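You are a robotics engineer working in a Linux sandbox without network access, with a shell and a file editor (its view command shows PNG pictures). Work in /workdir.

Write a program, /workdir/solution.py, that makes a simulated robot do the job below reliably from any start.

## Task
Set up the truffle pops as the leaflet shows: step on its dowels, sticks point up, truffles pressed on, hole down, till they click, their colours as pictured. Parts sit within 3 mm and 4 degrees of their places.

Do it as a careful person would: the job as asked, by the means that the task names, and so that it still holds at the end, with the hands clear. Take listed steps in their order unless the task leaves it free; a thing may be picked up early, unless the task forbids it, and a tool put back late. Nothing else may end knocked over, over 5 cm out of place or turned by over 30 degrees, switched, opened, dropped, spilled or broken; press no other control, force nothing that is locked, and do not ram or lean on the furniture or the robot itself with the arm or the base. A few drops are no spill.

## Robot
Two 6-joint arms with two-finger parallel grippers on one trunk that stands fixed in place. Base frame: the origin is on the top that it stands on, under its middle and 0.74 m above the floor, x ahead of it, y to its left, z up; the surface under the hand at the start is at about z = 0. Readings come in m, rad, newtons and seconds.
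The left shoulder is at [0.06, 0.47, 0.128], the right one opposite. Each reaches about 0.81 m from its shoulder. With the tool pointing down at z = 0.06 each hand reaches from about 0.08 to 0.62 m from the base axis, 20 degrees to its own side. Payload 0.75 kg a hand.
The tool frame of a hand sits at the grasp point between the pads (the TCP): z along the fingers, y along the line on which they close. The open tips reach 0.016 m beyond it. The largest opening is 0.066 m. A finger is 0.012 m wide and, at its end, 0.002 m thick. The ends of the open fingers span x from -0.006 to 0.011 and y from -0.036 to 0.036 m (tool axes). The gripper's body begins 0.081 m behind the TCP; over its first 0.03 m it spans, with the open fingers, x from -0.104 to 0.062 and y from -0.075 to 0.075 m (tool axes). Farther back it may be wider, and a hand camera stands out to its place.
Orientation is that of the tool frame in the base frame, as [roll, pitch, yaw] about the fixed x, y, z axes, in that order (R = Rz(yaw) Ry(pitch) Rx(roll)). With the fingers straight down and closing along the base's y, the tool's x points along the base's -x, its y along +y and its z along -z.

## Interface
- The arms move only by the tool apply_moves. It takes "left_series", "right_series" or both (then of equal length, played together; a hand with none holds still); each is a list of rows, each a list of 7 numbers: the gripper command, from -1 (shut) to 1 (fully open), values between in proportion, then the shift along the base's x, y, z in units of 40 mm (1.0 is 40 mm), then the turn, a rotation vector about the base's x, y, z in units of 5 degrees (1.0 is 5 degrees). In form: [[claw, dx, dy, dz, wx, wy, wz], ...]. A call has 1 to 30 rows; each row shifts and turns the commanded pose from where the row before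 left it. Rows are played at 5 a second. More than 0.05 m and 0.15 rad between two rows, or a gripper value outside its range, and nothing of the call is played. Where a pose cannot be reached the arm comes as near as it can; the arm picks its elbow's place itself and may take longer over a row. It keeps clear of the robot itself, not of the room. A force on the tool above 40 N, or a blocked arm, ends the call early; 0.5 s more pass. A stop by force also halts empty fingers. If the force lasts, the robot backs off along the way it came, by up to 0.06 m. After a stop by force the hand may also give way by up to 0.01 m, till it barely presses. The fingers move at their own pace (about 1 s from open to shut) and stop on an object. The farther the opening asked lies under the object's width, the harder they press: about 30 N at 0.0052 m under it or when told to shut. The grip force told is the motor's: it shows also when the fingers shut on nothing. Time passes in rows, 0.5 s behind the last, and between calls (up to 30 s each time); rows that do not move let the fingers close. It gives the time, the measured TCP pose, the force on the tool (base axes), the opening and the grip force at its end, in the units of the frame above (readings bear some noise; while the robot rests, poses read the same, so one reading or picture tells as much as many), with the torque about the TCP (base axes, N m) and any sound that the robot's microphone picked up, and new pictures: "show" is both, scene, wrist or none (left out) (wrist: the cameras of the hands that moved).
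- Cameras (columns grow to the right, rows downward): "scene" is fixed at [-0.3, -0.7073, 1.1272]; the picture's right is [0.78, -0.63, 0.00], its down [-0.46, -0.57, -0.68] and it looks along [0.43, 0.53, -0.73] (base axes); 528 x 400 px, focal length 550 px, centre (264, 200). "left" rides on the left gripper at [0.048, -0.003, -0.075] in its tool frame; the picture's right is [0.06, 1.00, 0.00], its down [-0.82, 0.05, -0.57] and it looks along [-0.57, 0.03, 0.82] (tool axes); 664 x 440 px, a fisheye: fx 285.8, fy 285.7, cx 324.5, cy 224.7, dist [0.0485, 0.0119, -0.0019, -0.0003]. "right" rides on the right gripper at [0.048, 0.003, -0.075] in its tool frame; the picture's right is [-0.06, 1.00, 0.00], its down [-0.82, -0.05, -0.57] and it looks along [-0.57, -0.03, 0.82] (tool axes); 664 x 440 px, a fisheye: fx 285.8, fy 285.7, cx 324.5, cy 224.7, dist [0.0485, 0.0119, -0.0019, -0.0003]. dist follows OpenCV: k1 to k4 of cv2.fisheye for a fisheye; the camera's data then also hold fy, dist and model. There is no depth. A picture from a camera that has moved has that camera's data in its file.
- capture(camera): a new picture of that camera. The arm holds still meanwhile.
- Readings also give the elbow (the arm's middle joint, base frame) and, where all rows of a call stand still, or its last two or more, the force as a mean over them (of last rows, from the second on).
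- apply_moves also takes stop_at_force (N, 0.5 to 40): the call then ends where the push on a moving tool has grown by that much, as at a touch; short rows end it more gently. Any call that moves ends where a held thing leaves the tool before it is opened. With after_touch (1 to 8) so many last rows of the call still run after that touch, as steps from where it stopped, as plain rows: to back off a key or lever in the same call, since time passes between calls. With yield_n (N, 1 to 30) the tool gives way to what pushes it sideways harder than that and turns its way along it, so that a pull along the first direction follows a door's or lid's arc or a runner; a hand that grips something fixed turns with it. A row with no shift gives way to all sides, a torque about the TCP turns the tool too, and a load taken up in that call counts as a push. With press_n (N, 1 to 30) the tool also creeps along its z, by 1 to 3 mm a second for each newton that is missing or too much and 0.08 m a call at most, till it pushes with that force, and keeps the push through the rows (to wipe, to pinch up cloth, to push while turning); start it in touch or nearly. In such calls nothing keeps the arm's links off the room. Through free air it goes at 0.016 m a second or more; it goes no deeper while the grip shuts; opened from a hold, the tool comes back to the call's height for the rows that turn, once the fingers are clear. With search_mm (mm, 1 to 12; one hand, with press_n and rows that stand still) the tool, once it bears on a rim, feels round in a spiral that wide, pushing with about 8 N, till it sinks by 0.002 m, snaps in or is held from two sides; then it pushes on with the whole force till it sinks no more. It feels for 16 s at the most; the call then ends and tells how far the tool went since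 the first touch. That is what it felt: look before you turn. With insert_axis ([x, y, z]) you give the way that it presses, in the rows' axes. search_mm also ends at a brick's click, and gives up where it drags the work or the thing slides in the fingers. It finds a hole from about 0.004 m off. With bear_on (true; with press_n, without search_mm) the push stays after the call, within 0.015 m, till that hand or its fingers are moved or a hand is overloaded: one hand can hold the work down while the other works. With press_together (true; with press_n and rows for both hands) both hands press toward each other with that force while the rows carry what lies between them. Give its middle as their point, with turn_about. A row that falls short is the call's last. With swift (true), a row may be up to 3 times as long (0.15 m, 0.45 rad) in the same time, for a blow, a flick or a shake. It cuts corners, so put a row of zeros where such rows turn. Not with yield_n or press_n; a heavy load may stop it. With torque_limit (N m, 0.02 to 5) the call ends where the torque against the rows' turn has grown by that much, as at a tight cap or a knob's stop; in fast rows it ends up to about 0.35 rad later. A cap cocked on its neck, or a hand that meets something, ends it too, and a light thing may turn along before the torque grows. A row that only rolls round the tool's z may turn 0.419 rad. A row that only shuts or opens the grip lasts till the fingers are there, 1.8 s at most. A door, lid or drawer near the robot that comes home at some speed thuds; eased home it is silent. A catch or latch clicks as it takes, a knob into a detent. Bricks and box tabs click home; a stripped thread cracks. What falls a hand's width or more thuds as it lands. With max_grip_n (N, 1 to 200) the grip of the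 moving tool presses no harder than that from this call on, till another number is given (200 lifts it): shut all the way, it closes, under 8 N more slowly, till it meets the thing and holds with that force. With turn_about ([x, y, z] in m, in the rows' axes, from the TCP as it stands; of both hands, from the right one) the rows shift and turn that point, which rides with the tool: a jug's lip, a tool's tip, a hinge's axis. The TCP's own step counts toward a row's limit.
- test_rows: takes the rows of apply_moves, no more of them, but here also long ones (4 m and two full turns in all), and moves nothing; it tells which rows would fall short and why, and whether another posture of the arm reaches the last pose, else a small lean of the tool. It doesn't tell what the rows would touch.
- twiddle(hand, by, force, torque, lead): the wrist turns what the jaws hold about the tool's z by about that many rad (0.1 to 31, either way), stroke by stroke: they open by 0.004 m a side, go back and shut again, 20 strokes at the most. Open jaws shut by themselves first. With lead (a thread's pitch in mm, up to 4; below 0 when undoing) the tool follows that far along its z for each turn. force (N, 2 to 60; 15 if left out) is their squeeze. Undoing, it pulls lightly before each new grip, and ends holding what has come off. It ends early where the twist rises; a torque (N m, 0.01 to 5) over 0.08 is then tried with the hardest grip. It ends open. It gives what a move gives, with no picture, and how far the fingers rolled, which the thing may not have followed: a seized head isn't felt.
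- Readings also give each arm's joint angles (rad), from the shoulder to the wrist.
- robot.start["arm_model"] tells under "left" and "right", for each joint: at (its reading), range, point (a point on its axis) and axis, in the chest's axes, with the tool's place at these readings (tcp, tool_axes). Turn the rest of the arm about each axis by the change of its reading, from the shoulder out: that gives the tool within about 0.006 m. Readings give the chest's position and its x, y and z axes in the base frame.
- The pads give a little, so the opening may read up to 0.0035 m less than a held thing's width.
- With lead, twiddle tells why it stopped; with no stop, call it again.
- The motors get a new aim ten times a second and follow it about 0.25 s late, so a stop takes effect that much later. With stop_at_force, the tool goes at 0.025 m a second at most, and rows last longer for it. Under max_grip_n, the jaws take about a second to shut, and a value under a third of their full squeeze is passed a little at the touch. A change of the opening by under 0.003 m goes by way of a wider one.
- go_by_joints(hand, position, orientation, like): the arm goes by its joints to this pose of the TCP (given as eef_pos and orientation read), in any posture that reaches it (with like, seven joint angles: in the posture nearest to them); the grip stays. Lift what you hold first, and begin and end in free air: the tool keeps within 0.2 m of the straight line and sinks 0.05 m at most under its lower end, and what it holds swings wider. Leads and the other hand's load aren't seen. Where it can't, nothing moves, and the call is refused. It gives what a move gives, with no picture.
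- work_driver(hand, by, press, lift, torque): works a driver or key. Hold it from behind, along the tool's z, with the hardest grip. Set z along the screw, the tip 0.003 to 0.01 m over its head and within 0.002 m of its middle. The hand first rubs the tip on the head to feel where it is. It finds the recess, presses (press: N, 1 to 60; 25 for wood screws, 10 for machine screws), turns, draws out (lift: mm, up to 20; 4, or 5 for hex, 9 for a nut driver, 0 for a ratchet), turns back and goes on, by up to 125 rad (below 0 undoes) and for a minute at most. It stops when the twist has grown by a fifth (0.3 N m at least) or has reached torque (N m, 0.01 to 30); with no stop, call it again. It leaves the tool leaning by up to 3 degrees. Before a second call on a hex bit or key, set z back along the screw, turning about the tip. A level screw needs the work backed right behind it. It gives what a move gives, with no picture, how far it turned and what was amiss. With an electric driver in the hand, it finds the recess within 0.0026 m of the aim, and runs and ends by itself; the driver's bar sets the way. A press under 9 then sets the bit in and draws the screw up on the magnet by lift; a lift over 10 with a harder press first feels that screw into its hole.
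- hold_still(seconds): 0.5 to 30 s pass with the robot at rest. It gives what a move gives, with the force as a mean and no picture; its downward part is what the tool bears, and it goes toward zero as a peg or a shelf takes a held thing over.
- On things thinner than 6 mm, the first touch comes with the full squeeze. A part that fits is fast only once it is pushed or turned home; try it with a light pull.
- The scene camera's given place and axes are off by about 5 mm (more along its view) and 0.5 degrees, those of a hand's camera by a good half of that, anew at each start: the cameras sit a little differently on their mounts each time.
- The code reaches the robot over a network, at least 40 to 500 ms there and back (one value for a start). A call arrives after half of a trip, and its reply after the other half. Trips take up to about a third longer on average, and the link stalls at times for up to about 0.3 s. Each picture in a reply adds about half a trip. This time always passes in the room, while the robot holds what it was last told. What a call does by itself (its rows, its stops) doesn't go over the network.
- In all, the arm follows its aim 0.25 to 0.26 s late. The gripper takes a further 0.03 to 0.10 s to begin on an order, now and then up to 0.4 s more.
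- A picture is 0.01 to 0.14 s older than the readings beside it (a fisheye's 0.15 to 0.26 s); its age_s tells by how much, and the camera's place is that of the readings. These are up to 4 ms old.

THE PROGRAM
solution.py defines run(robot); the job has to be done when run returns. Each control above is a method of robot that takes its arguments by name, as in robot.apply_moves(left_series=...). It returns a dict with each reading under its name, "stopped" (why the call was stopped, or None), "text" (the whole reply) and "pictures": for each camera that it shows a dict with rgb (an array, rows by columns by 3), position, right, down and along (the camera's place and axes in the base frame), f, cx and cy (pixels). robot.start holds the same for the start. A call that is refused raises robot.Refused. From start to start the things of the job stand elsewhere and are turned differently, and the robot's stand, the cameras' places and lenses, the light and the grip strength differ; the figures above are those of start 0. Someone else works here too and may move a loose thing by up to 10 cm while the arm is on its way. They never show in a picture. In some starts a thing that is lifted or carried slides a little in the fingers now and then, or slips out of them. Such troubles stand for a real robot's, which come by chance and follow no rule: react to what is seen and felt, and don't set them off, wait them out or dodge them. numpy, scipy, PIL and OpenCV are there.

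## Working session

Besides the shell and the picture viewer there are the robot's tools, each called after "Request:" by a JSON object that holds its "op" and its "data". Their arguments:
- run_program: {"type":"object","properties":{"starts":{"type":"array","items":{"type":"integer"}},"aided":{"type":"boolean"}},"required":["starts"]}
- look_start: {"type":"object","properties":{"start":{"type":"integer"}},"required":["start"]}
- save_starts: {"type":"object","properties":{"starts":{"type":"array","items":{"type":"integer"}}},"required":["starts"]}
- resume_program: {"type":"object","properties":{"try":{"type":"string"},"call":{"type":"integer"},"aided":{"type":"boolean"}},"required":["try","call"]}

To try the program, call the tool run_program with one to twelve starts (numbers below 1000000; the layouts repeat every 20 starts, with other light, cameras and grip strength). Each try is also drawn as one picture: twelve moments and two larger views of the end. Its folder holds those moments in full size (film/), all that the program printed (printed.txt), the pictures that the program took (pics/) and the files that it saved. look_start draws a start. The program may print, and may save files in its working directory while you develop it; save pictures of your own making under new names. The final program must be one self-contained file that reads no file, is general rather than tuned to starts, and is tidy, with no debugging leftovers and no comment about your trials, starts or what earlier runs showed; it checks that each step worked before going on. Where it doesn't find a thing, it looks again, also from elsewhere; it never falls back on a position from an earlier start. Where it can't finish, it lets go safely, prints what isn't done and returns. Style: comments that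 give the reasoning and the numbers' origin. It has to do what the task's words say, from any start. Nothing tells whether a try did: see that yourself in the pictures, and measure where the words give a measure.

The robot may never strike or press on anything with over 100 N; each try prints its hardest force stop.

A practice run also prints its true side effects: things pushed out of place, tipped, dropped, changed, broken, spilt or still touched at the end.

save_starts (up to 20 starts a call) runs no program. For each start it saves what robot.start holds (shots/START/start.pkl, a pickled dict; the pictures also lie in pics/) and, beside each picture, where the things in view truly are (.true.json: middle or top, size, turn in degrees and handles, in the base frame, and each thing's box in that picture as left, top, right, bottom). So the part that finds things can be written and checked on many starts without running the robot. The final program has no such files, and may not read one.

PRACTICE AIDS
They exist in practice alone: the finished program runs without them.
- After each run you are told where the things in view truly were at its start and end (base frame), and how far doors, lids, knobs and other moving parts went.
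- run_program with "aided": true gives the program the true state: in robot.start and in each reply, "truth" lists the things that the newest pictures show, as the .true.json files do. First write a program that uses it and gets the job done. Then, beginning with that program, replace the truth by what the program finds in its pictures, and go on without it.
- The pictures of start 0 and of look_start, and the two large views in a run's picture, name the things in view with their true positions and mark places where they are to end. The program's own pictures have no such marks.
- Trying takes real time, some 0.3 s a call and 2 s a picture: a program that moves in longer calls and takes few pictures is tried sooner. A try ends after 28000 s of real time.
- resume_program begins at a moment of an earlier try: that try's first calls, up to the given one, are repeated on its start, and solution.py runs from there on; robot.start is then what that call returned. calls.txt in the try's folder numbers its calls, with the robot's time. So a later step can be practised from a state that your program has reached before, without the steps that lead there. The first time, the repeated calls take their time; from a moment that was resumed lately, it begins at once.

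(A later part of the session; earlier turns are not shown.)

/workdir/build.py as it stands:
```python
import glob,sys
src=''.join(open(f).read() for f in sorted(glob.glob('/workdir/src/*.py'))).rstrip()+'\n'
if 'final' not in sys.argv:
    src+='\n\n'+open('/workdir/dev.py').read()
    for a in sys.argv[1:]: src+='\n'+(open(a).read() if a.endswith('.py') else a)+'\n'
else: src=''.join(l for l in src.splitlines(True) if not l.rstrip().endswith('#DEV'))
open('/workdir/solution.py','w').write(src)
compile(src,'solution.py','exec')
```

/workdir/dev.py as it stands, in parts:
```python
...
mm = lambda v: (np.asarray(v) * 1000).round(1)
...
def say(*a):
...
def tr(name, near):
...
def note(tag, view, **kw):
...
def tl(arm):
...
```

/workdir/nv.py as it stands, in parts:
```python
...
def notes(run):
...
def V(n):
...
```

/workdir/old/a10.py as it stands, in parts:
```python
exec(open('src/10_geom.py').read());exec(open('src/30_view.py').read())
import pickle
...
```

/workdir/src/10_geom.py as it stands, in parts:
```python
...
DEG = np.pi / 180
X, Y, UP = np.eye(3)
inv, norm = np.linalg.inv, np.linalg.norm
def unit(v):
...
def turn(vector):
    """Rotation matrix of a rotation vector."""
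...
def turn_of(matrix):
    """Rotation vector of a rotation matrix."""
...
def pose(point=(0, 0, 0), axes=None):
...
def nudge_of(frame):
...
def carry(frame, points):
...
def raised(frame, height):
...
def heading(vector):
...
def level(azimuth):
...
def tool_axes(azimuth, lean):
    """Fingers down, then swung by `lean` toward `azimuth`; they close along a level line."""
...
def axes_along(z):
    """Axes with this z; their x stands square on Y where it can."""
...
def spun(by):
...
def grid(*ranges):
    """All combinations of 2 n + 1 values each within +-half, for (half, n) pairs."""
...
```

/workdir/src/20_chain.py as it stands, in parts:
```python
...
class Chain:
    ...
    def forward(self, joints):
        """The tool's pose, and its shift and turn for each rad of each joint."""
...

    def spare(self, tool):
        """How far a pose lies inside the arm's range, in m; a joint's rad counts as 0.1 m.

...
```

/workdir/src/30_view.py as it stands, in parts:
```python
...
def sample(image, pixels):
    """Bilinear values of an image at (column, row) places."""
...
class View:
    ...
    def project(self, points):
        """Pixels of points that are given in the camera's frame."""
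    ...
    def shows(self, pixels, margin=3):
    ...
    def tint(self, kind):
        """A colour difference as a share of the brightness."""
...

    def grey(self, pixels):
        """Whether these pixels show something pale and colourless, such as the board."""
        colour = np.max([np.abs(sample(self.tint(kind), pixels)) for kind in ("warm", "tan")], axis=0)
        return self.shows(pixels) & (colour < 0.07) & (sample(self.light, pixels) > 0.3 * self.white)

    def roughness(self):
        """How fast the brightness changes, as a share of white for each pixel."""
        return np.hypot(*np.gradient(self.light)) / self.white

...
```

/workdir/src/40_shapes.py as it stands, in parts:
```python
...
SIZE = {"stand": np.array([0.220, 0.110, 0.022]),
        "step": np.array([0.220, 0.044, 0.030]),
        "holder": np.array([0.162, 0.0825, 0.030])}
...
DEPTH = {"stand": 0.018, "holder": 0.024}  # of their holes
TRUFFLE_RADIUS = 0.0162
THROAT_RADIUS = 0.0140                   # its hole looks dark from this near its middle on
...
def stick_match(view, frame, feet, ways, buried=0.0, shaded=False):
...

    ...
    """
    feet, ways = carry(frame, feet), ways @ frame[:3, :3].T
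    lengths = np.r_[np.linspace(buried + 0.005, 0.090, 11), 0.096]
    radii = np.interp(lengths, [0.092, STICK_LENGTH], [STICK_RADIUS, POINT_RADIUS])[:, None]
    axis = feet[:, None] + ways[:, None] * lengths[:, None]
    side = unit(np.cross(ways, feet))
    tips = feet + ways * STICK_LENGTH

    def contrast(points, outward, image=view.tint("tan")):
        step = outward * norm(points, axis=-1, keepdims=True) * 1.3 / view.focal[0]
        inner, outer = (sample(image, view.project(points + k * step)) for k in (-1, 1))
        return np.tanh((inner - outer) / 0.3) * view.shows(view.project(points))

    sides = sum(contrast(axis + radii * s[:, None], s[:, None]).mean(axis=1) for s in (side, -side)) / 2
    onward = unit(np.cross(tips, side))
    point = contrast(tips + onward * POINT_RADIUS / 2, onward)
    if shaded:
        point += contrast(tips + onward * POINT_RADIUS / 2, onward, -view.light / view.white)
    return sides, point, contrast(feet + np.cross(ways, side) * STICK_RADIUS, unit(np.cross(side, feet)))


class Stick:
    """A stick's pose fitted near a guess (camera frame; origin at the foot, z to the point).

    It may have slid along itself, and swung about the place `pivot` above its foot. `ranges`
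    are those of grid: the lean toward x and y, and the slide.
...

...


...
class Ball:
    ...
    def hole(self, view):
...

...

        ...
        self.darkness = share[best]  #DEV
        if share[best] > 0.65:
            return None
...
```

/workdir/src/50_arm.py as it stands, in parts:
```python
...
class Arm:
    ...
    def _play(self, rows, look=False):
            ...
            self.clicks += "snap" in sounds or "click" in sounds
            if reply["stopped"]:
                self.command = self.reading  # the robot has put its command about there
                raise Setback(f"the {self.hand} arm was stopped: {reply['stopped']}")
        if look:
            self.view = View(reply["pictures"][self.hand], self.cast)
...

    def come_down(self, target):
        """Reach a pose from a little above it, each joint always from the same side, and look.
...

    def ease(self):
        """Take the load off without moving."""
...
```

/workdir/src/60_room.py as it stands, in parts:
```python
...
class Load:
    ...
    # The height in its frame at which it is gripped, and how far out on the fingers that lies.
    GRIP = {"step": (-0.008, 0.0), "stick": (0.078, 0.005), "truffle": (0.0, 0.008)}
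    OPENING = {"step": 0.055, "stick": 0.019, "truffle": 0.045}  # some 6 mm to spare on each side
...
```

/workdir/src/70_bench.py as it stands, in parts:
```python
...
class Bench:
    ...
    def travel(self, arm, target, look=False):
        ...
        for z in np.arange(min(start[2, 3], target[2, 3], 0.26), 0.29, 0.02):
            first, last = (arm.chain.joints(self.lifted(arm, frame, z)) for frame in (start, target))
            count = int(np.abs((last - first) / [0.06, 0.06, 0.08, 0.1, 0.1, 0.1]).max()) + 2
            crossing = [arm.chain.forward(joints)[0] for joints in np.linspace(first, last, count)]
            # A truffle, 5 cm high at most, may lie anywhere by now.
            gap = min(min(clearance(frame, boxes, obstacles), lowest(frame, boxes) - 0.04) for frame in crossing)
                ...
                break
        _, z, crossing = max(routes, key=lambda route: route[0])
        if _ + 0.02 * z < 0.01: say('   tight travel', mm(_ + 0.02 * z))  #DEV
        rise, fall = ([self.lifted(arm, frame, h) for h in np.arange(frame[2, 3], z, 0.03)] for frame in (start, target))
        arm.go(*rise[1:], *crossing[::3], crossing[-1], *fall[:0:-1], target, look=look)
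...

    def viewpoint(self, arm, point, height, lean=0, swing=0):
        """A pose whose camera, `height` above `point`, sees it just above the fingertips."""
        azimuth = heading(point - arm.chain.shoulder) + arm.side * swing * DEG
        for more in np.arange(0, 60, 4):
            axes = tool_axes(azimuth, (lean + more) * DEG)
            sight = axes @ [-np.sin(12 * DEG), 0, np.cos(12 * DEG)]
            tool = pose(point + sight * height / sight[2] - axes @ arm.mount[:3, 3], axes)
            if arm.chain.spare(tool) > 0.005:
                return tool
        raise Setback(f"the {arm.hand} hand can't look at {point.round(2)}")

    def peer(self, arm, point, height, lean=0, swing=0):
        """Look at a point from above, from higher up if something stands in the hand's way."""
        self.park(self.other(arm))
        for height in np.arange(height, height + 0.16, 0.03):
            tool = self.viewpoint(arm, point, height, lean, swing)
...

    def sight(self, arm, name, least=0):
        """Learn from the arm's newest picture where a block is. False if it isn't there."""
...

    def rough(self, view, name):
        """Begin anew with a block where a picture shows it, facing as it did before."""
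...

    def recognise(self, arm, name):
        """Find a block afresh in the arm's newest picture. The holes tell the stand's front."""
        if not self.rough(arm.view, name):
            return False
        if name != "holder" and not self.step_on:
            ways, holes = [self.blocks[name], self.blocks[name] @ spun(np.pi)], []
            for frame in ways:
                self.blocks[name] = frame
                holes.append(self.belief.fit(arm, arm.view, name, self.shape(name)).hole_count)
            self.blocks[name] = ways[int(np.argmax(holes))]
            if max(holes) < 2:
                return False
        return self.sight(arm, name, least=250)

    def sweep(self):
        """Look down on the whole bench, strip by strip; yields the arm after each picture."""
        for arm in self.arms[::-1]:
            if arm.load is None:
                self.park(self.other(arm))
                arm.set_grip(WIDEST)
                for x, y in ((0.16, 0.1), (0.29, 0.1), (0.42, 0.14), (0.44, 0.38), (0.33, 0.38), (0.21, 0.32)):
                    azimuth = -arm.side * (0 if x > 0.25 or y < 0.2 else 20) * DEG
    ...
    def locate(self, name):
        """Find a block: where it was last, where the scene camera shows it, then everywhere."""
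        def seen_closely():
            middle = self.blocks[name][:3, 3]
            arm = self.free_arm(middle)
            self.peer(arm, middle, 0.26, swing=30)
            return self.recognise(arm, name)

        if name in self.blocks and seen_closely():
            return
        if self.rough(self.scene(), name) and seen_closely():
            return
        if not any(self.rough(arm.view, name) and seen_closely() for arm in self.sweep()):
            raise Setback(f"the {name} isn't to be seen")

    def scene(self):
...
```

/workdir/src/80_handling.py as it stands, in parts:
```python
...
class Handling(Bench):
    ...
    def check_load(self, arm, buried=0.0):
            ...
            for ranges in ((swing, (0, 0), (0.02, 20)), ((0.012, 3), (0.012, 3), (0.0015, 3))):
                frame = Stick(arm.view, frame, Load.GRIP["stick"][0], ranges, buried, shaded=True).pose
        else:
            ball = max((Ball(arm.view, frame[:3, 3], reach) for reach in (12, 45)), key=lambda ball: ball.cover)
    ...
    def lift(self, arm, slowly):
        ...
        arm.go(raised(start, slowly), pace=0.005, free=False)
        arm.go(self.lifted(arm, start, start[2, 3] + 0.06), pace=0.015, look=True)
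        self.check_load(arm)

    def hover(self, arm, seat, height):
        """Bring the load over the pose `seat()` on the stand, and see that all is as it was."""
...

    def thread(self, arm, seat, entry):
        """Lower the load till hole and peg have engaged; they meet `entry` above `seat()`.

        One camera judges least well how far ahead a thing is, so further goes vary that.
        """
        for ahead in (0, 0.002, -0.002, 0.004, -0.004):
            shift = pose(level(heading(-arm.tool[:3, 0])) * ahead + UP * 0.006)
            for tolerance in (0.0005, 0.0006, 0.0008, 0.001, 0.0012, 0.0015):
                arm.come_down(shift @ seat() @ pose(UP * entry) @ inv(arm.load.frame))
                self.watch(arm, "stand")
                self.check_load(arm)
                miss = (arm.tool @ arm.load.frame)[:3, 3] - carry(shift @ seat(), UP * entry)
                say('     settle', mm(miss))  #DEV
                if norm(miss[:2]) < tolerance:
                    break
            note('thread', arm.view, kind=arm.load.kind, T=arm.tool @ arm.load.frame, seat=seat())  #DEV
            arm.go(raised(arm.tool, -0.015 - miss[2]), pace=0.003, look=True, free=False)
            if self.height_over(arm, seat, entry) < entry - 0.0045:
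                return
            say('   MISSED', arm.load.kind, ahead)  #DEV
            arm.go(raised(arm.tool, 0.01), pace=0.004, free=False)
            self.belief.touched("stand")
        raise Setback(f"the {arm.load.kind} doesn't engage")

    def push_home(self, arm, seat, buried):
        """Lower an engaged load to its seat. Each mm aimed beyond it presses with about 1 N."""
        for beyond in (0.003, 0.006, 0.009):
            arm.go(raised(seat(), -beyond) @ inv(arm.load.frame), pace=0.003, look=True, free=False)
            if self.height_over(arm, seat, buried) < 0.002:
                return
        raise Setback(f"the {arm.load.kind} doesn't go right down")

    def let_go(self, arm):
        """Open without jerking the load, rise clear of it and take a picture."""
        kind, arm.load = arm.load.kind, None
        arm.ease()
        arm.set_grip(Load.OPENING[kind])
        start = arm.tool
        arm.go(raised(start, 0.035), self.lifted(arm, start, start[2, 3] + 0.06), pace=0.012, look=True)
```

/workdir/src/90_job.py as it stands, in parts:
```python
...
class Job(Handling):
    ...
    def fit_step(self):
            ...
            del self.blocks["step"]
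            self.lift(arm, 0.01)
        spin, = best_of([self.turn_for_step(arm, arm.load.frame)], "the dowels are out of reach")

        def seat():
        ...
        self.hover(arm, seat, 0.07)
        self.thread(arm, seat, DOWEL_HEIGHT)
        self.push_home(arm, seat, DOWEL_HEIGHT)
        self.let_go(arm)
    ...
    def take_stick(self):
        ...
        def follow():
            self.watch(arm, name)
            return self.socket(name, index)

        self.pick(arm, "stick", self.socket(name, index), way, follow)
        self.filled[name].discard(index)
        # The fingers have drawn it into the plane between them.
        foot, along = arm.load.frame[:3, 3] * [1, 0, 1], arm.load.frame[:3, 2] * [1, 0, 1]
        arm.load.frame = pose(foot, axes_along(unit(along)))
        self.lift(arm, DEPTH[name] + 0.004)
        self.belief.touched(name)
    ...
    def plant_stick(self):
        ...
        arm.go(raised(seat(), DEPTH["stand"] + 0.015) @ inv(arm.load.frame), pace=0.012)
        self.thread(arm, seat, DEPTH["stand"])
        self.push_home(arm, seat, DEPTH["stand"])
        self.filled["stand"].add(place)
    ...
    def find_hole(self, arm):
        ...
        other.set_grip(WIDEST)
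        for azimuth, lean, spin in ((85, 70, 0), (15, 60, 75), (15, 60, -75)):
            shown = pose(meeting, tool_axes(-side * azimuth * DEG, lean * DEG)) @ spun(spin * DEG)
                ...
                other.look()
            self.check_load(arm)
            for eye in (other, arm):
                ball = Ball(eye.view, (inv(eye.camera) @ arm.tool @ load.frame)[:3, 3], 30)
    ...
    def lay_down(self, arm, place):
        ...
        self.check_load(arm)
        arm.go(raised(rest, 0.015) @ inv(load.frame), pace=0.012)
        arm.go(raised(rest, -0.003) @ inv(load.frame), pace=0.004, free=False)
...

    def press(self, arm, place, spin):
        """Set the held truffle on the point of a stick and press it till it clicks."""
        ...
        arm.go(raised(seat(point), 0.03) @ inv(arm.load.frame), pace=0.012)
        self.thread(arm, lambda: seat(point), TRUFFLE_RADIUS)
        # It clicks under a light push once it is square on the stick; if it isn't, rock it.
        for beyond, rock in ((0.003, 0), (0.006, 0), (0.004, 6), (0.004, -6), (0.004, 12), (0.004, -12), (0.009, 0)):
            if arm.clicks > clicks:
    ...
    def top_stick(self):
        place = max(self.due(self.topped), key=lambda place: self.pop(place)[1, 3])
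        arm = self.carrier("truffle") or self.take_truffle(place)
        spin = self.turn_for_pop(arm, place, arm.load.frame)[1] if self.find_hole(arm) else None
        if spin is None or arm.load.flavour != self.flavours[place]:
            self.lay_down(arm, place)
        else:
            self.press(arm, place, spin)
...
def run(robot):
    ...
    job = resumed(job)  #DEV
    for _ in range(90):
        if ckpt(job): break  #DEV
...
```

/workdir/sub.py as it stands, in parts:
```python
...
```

View /workdir/v/m.png

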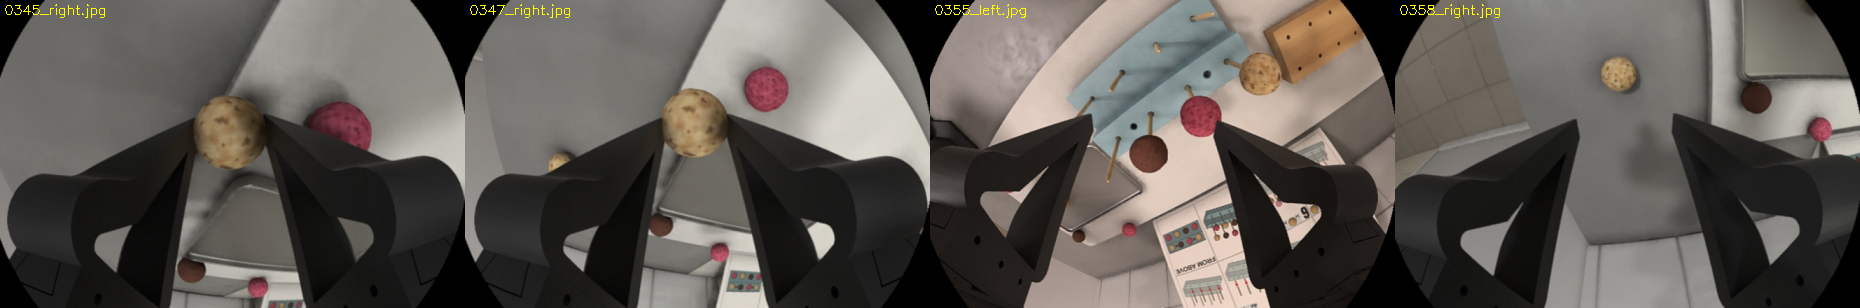

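```bash
cd /workdir
python3 - <<'E'
from sub import *
f='src/50_arm.py'
span(f,'''    def come_down(self, target):''','''    def ease(self):''','''    def swing(self, target):
        """The poses on the way to a target when each joint turns evenly."""
        return self.chain.swing(self.tool, target)

    def come_down(self, target, trust):
        """Reach a pose from a little above it, each joint always from the same side, and look.

        Friction and play then err alike every time, so the next go can make up for this one's
        miss; since moves also scatter by 0.5 mm, it makes up for the share `trust` of it.
        """
        joints = np.array([self.belief.joints(self.hand, raised(target, h)) for h in (0.009, 0.006, 0.003, 0)])
        side = np.where(joints[-1] - joints[0] > -0.001, 1, -1)
        back, lead = joints[0] - side * (self.PLAY + 2 * self.SLACK), side * self.SLACK
        self._send([back, back, joints[0], *(joints[1:] + lead)], look=True)
        self.command = self.chain.forward(joints[-1] + lead + trust * (self.joints - joints[-1]))[0]

    def sink(self, depth, look=True):
        """Go on straight down. The joints keep their lead, so the hand doesn't stray sideways."""
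        rows = int(np.ceil(depth / 0.003))
        self.command = raised(self.command, -depth)
        self._play([[self.grip, 0.0, 0.0, float(-depth / rows / 0.04), 0.0, 0.0, 0.0]] * rows, look)

''')
sub(f,'''    def swing(self, target):
        """The poses on the way to a target when each joint turns evenly."""
        return self.chain.swing(self.tool, target)

''','')
sub(f,'''            if reply["stopped"]:
                self.command = self.reading  # the robot has put its command about there
                raise Setback(f"the {self.hand} arm was stopped: {reply['stopped']}")
''','''            if reply["stopped"] or "out of reach" in reply["text"]:
                self.command = self.reading  # the robot has put its command about there
                raise Setback(reply["stopped"] or f"the {self.hand} arm fell short")
''')
sub('src/20_chain.py','''    def spare(self, tool):''','''    def swing(self, start, end):
        """Poses some 3 cm apart on the way between two, when each joint turns evenly."""
        first, last = self.joints(start), self.joints(end)
        count = int(np.abs((last - first) / [0.06, 0.06, 0.08, 0.1, 0.1, 0.1]).max()) + 2
        return [self.forward(joints)[0] for joints in np.linspace(first, last, count)]

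    def spare(self, tool):''')
f='src/70_bench.py'
span(f,'''            first, last = (arm.chain.joints(self.lifted''','''            # A truffle, 5 cm''','''            crossing = arm.chain.swing(self.lifted(arm, start, z), self.lifted(arm, target, z))
''')
sub(f,'''        _, z, crossing = max(routes, key=lambda route: route[0])
        if _ + 0.02 * z < 0.01: say('   tight travel', mm(_ + 0.02 * z))  #DEV
''','''        z, crossing = max(routes, key=lambda route: route[0])[1:]
        if max(r[0] for r in routes) < 0.005: say('   tight travel', mm(max(r[0] for r in routes) + 0.02 * z))  #DEV
''')
span(f,'''    def viewpoint(self''','''    def peer(self''','''    def viewpoint(self, arm, point, height, lean=0, swing=0):
        """A pose whose camera, `height` above `point`, sees it just above the fingertips.

        The hand is swung about the vertical, and tipped toward the point till that is in reach.
        """
        outward = heading(point - arm.chain.shoulder)
        for tip in np.arange(0, 64, 4) * DEG:
            axes = turn(level(outward - np.pi / 2) * tip) @ tool_axes(outward + arm.side * swing * DEG, lean * DEG)
            sight = axes @ [-np.sin(12 * DEG), 0, np.cos(12 * DEG)]
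            tool = pose(point + sight * height / sight[2] - axes @ arm.mount[:3, 3], axes)
            if arm.chain.spare(tool) > 0.005:
                return tool
        raise Setback(f"the {arm.hand} hand can't look at {point.round(2)}")

''')
span(f,'''    def sight(self''','''    def rough(self''','''    def fit(self, arm, name):
        """A block fitted to the arm's newest picture, and how many spots on it show bare board."""
        fit = self.belief.fit(arm, arm.view, name, self.shape(name))
        top = grid((1, 10), (1, 3), (0, 0)) * (SIZE[name] / 2 - 0.003)
        fit.bare = arm.view.grey(arm.view.project(carry(fit.pose, top))).sum()
        return fit

    def sight(self, arm, name, least=0):
        """Learn from the arm's newest picture where a block is. False if it isn't there."""
        fit = self.fit(arm, name)
        good = fit.edge_count >= least and fit.surprise < 7 and fit.bare < 7
        if not good or fit.bare > 2: say('   sight', name, good, 'bare', fit.bare, 'edges', fit.edge_count, 'surprise', round(fit.surprise, 1)); note('sight', arm.view, name=name, T=fit.pose)  #DEV
        if good:
            self.belief.learn(fit)
            arm.view.frame = arm.camera
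        return good

''')
span(f,'''    def recognise(self''','''    def sweep(self''','''    def recognise(self, arm, name):
        """Find a block afresh in the arm's newest picture.

        A neighbour of its colour may draw the rough find along its length, so shifts are tried
        too. The holes tell the bare stand's front.
        """
        def likeness(frame):
            self.blocks[name] = frame
            fit = self.fit(arm, name)
            return fit.edge_count + 50 * fit.hole_count - 20 * fit.bare - 5 * fit.surprise

        if not self.rough(arm.view, name):
            return False
        turns = (0, np.pi) if name == "stand" and not self.step_on else (0,)
        self.blocks[name] = max([self.blocks[name] @ pose(X * shift) @ spun(by)
                                 for shift in (0, 0.02, -0.02, 0.045, -0.045) for by in turns], key=likeness)
        if name != "holder" and not self.step_on and self.fit(arm, name).hole_count < 4:
            return False
        return self.sight(arm, name, least=250)

''')
span(f,'''        def seen_closely():''','''        if name in self.blocks and seen_closely''','''        def seen_closely():
            for _ in range(3):
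                middle, length = self.blocks[name][:3, 3], self.blocks[name][:3, 0]
                arm = self.free_arm(middle)
                # The picture is wide and low, so the block should lie across it.
                across = (heading(length) - heading(middle - arm.chain.shoulder)) % np.pi - np.pi / 2
                self.peer(arm, middle, 0.24, swing=arm.side * np.clip(across / DEG, -70, 70))
                found = self.recognise(arm, name)
                if norm(self.blocks[name][:3, 3] - middle) < 0.04:
                    return found
            return False

''')
f='src/30_view.py'
span(f,'''    def grey(self''','''    def roughness''','''    def grey(self, pixels):
        """Whether these pixels lie well inside something pale and colourless, such as the board."""
        if "grey" not in self._found:
            colour = np.maximum(np.abs(self.tint("warm")), np.abs(self.tint("tan")))
            self._found["grey"] = cv2.erode(np.uint8((colour < 0.08) & (self.light > 0.36 * self.white)), np.ones((5, 5)))
        return self.shows(pixels) & (sample(self._found["grey"], pixels) > 0)

''')
f='src/40_shapes.py'
span(f,'''    feet, ways = carry(frame, feet), ways @ frame[:3, :3].T''','''class Stick:''','''    feet, ways = carry(frame, feet), ways @ frame[:3, :3].T
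    side = unit(np.cross(ways, feet))
    tips, near = feet + ways * STICK_LENGTH, np.cross(ways, side)
    colour = view.tint("tan")
    at_point = colour - 0.5 * np.log(view.light + 5) if shaded else colour

    def contrast(image, points, outward):
        step = outward * norm(points, axis=-1, keepdims=True) * 1.3 / view.focal[0]
        inner, outer = (sample(image, view.project(points + k * step)) for k in (-1, 1))
        return np.tanh((inner - outer) / 0.3) * view.shows(view.project(points))

    def flanks(image, lengths):
        radii = np.interp(lengths, [0.092, STICK_LENGTH], [STICK_RADIUS, POINT_RADIUS])[:, None]
        axis = feet[:, None] + ways[:, None] * lengths[:, None]
        return sum(contrast(image, axis + radii * s[:, None], s[:, None]).mean(axis=1) for s in (side, -side)) / 2

    # From above, the point's far rim and the foot's near rim end the outline.
    point = np.minimum(contrast(at_point, tips - near * POINT_RADIUS, unit(np.cross(tips, side))),
                       flanks(at_point, np.array([0.095, 0.097, 0.099])))
    foot = contrast(colour, feet + near * STICK_RADIUS, unit(np.cross(side, feet)))
    return flanks(colour, np.linspace(buried + 0.005, 0.090, 11)), point, foot


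''')
sub(f,'TRUFFLE_RADIUS = 0.0162','TRUFFLE_RADIUS = 0.0163')
sub('src/60_room.py','"truffle": (0.0, 0.008)}','"truffle": (0.0, 0.0035)}')
f='src/80_handling.py'
sub(f,'''                frame = Stick(arm.view, frame, Load.GRIP["stick"][0], ranges, buried, shaded=True).pose
''','''                pivot = carry(inv(arm.mount @ frame), UP * Load.GRIP["stick"][1])[2]
                frame = Stick(arm.view, frame, pivot, ranges, buried, shaded=True).pose
''')
sub(f,'''        arm.go(self.lifted(arm, start, start[2, 3] + 0.06), pace=0.015, look=True)
        self.check_load(arm)
''','''        arm.go(self.lifted(arm, start, start[2, 3] + 0.06), pace=0.015, look=True)
        if arm.load.kind != "stick":  # which doesn't show against the wooden holder
            self.check_load(arm)
''')
span(f,'''    def thread(self''','''    def let_go(self''','''    def thread(self, arm, seat, entry):
        """Lower the load till hole and peg have engaged; they meet `entry` above `seat()`.

        One camera judges least well how far ahead a thing is, so further goes vary that. Gives
        the way that is left to the seat.
        """
        for ahead in (0, 0, 0.0015, -0.0015, 0.003, -0.003):
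            shift = pose(level(heading(-arm.tool[:3, 0])) * ahead + UP * 0.006)
            for trust, tolerance in zip((0.85, 0.6, 0.5, 0.5, 0.5, 0.5), np.geomspace(0.0005, 0.0015, 6)):
                arm.come_down(shift @ seat() @ pose(UP * entry) @ inv(arm.load.frame), trust)
                self.watch(arm, "stand")
                self.check_load(arm)
                miss = (arm.tool @ arm.load.frame)[:3, 3] - carry(shift @ seat(), UP * entry)
                say('     settle', mm(miss))  #DEV
                if norm(miss[:2]) < tolerance:
                    break
            note('thread', arm.view, kind=arm.load.kind, T=arm.tool @ arm.load.frame, seat=seat())  #DEV
            arm.sink(0.014 + max(miss[2], -0.01))
            height = self.height_over(arm, seat, entry)
            if height < entry - 0.004:
                return height
            say('   MISSED', arm.load.kind, ahead)  #DEV
            arm.go(raised(arm.tool, 0.01), pace=0.004, look=True, free=False)
            self.belief.touched("stand")
            self.check_load(arm)
        raise Setback(f"the {arm.load.kind} doesn't engage")

    def push_home(self, arm, seat, entry):
        """Thread the load and lower it to its seat. Each mm aimed beyond presses with about 1 N."""
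        arm.sink(max(self.thread(arm, seat, entry), 0) + 0.0025)
        for beyond, tolerance in ((0.003, 0.002), (0.006, 0.003)):
            if self.height_over(arm, seat, entry) < tolerance:
                return
            arm.go(raised(seat(), -beyond) @ inv(arm.load.frame), pace=0.003, look=True, free=False)
        if self.height_over(arm, seat, entry) > 0.003:
            raise Setback(f"the {arm.load.kind} doesn't go right down")

''')
f='src/90_job.py'
sub(f,'''        self.thread(arm, seat, DOWEL_HEIGHT)
''','''        arm.go(raised(seat(), DOWEL_HEIGHT + 0.02) @ inv(arm.load.frame), pace=0.012)
''')
sub(f,'''        self.thread(arm, seat, DEPTH["stand"])
''','')
sub(f,'''            self.watch(arm, name)
            return self.socket(name, index)
''','''            self.watch(arm, name)
            say('     socket', tr('stick', carry(self.socket(name, index), UP * .05)))  #DEV
            return self.socket(name, index)
''')
sub(f,'''        # The fingers have drawn it into the plane between them.
        foot, along = arm.load.frame[:3, 3] * [1, 0, 1], arm.load.frame[:3, 2] * [1, 0, 1]
        arm.load.frame = pose(foot, axes_along(unit(along)))
''','''        # The fingers have drawn it into the plane between them; its point shows how it leans there.
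        foot, along = arm.load.frame[:3, 3] * [1, 0, 1], arm.load.frame[:3, 2] * [1, 0, 1]
        guess = inv(arm.mount) @ pose(foot, axes_along(unit(along)))
        ranges = (0.05, 20), (0.012, 3), (0, 0)
        arm.load.frame = arm.mount @ Stick(arm.view, guess, DEPTH[name] / 2, ranges, DEPTH[name], shaded=True).pose
        say('   leans', (turn_of((inv(arm.mount @ guess) @ arm.load.frame)[:3, :3]) / DEG).round(1), tl(arm))  #DEV
''')
span(f,'''        for azimuth, lean, spin in ((85, 70, 0)''','''            self.check_load(arm)
            for eye in''','''        for lean, spin in ((70, 0), (25, 0), (25, 130), (25, -130)):
            shown = pose(meeting, tool_axes(-side * (85 if lean == 70 else 70) * DEG, lean * DEG)) @ spun(spin * DEG)
            if lean == 70:
                self.travel(arm, shown, look=True)
                self.travel(other, outlook, look=True)
            else:
                arm.go(*arm.chain.swing(arm.tool, shown)[1:], look=True)
                other.look()
''')
sub(f,'''        self.thread(arm, lambda: seat(point), TRUFFLE_RADIUS)
''','''        arm.sink(max(self.thread(arm, lambda: seat(point), TRUFFLE_RADIUS), 0) + 0.003)
        self.height_over(arm, seat, 0)
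''')
sub(f,'''((0.003, 0), (0.006, 0), (0.004, 6)''','''((0.005, 0), (0.004, 6)''')
span(f,'''        arm.go(raised(rest, 0.015) @ inv(load.frame), pace=0.012)''','''    def press(self''','''        self.set_down(arm, rest)

    def set_down(self, arm, rest):
        """Lower a truffle till it sinks no more, be it on tray, board or counter, and let go."""
        load = arm.load
        arm.go(raised(rest, 0.018) @ inv(load.frame), pace=0.012)
        arm.sink(0.008, look=False)
        for _ in range(10):
            before = arm.reading[2, 3]
            arm.sink(0.004, look=False)
            if before - arm.reading[2, 3] < 0.0015 and (arm.tool @ load.frame)[2, 3] < rest[2, 3] + 0.008:
                break
        lying = arm.tool @ load.frame
        say('   laid', mm(lying[:3, 3]), arm.force, tl(arm))  #DEV
        self.truffles.append(Truffle(lying[:3, 3], load.flavour, -lying[:3, 2]))
        self.truffles[-1].misses = -1  # it is the one to go on with
        self.let_go(arm)
        say('   lies', tr('truffle', lying[:3, 3]))  #DEV

''')
sub(f,'''        self.lift(arm, 0.01)
        return arm
''','''        lay = arm.tool @ arm.load.frame
        self.lift(arm, 0.01)
        if arm.load.frame[2, 3] > 0.010:  # it has slid to the fingertips: better grip it anew
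            self.set_down(arm, lay)
''')
sub(f,'''        arm = self.carrier("truffle") or self.take_truffle(place)
''','''        arm = self.carrier("truffle")
        if arm is None:
            self.take_truffle(place)
            return
''')
sub(f,'for _ in range(90):','for _ in range(120):')
sub('src/40_shapes.py','if share[best] > 0.65:','if share[best] > 0.72:')
E
python3 build.py; cat ld.py; python3 - <<'E'
from nv import *
import time
j=load('010_start4/ck/57.pkl');a=j.arms[0]
for n in notes('010_start4'):
    if n['tag']=='load' and int(n['id'][:4]) in (152,155,49,71,114,119,188):
        v=V(n);fr=n['T0'];t=time.time()
        for ranges in (((0.25, 30), (0, 0), (0.02, 20)), ((0.012, 3), (0.012, 3), (0.0015, 3))):
            s=Stick(v,fr,carry(inv(a.mount@fr),UP*.005)[2],ranges,0,True);fr=s.pose
        d=nudge_of(inv(n['T0'])@fr);print(n['id'],mm(d[:3]),d[3:]/DEG,s.sides,s.point,s.foot,time.time()-t)
for arm in j.arms:
  side=arm.side;other=j.other(arm)
  meeting, axes = np.array([0.32, 0.05 * side, 0.26]), tool_axes(side * 90 * DEG, 55 * DEG)
  outlook = pose(meeting + [0, -0.165 * side, -0.035] - axes @ other.mount[:3, 3], axes)
  low, high = np.split(hand_boxes(.066), 2, axis=1);oh=beads(carry(outlook, low + (high - low) * (0.5 + grid(*[(0.5, 3)] * 3))),0);last=None
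  for lean, spin in ((70, 0), (25, 0), (25, 130), (25, -130)):
    shown = pose(meeting, tool_axes(-side * (85 if lean == 70 else 70) * DEG, lean * DEG)) @ spun(spin * DEG)
    P=arm.chain.swing(shown if last is None else last,shown);last=shown
    print(arm.hand,lean,spin,arm.chain.joints(shown),min(arm.chain.spare(p) for p in P),min(clearance(p,hand_boxes(.03),oh) for p in P),min(p[2,3] for p in P),unit((inv(shown)@outlook@other.mount)[:3,3]))
E
```

```text
import glob,pickle,sys
for f in sorted(glob.glob('/workdir/src/*.py')): exec(compile(open(f).read(),f,'exec'))
from mont import mont
from truth import things
np.set_printoptions(suppress=True,linewidth=190,precision=2)
0049_left [-1.3  0.   0. ] [0.   0.95 0.  ] 0.4378128 0.8729468 0.6225266 0.049730777740478516
0071_left [-1.3  0.3 -0.5] [ 0.23  0.95 -0.  ] 0.45315406 0.8029918 0.5478778 0.04742622375488281
0114_left [-2.5 -0.   4. ] [-0.    1.91 -0.  ] 0.3722312 0.9283476 0.3785914 0.04823637008666992
0119_left [-5.9 -0.3  3.7] [-0.23  4.76  0.01] 0.36880797 0.9620286 0.4763383 0.04759788513183594
0152_left [-2.3  0.  -1.5] [0.   1.68 0.  ] 0.3825795 0.4329877 0.49095553 0.04725074768066406
0155_left [1.9 0.  0. ] [ 0.   -1.43  0.  ] 0.38552877 0.49181354 0.45950234 0.04807853698730469
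0188_left [-7.4 -0.  -2.1] [0.   5.47 0.  ] 0.39986008 0.9675657 0.48435077 0.048331499099731445
left 70 0 [-0.76 -1.39  1.73 -1.43  0.68  1.69] 0.026713154615903047 0.03 0.26 [-0.14 -0.09  0.99]
left 25 0 [-0.97 -1.19  1.09 -0.11  1.25  0.26] 0.026713154615903047 0.03 0.25105417497287547 [-0.75 -0.33  0.58]
left 25 130 [-0.97 -1.19  1.09 -0.11  1.25  2.53] 0.03714337440164211 0.03 0.25999999999999995 [0.22 0.79 0.58]
left 25 -130 [-0.97 -1.19  1.09 -0.11  1.25 -2.01] 0.03714337440164211 0.03 0.2599999999999999 [ 0.74 -0.36  0.58]
right 70 0 [ 0.76 -1.39  1.73  1.43  0.68 -1.69] 0.026691916555876508 0.03 0.26 [-0.14  0.09  0.99]
right 25 0 [ 0.97 -1.19  1.1   0.11  1.24 -0.26] 0.026691916555876508 0.03 0.25104448379409006 [-0.75  0.33  0.58]
right 25 130 [ 0.97 -1.19  1.1   0.11  1.24  2.01] 0.07664016005226204 0.03 0.2599999999999999 [0.74 0.36 0.58]
right 25 -130 [ 0.97 -1.19  1.1   0.11  1.24 -2.53] 0.03711079038578391 0.03 0.2599999999999999 [ 0.22 -0.79  0.58]
```

```bash
cd /workdir && python3 - <<'E'
from sub import *
f='src/90_job.py'
sub(f,'((70, 0), (25, 0), (25, 130), (25, -130))','((70, 0), (25, 0), (25, 180))')
sub(f,'(85 if lean == 70 else 70)','85')
E
python3 build.py
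```

```text
(no output)
```

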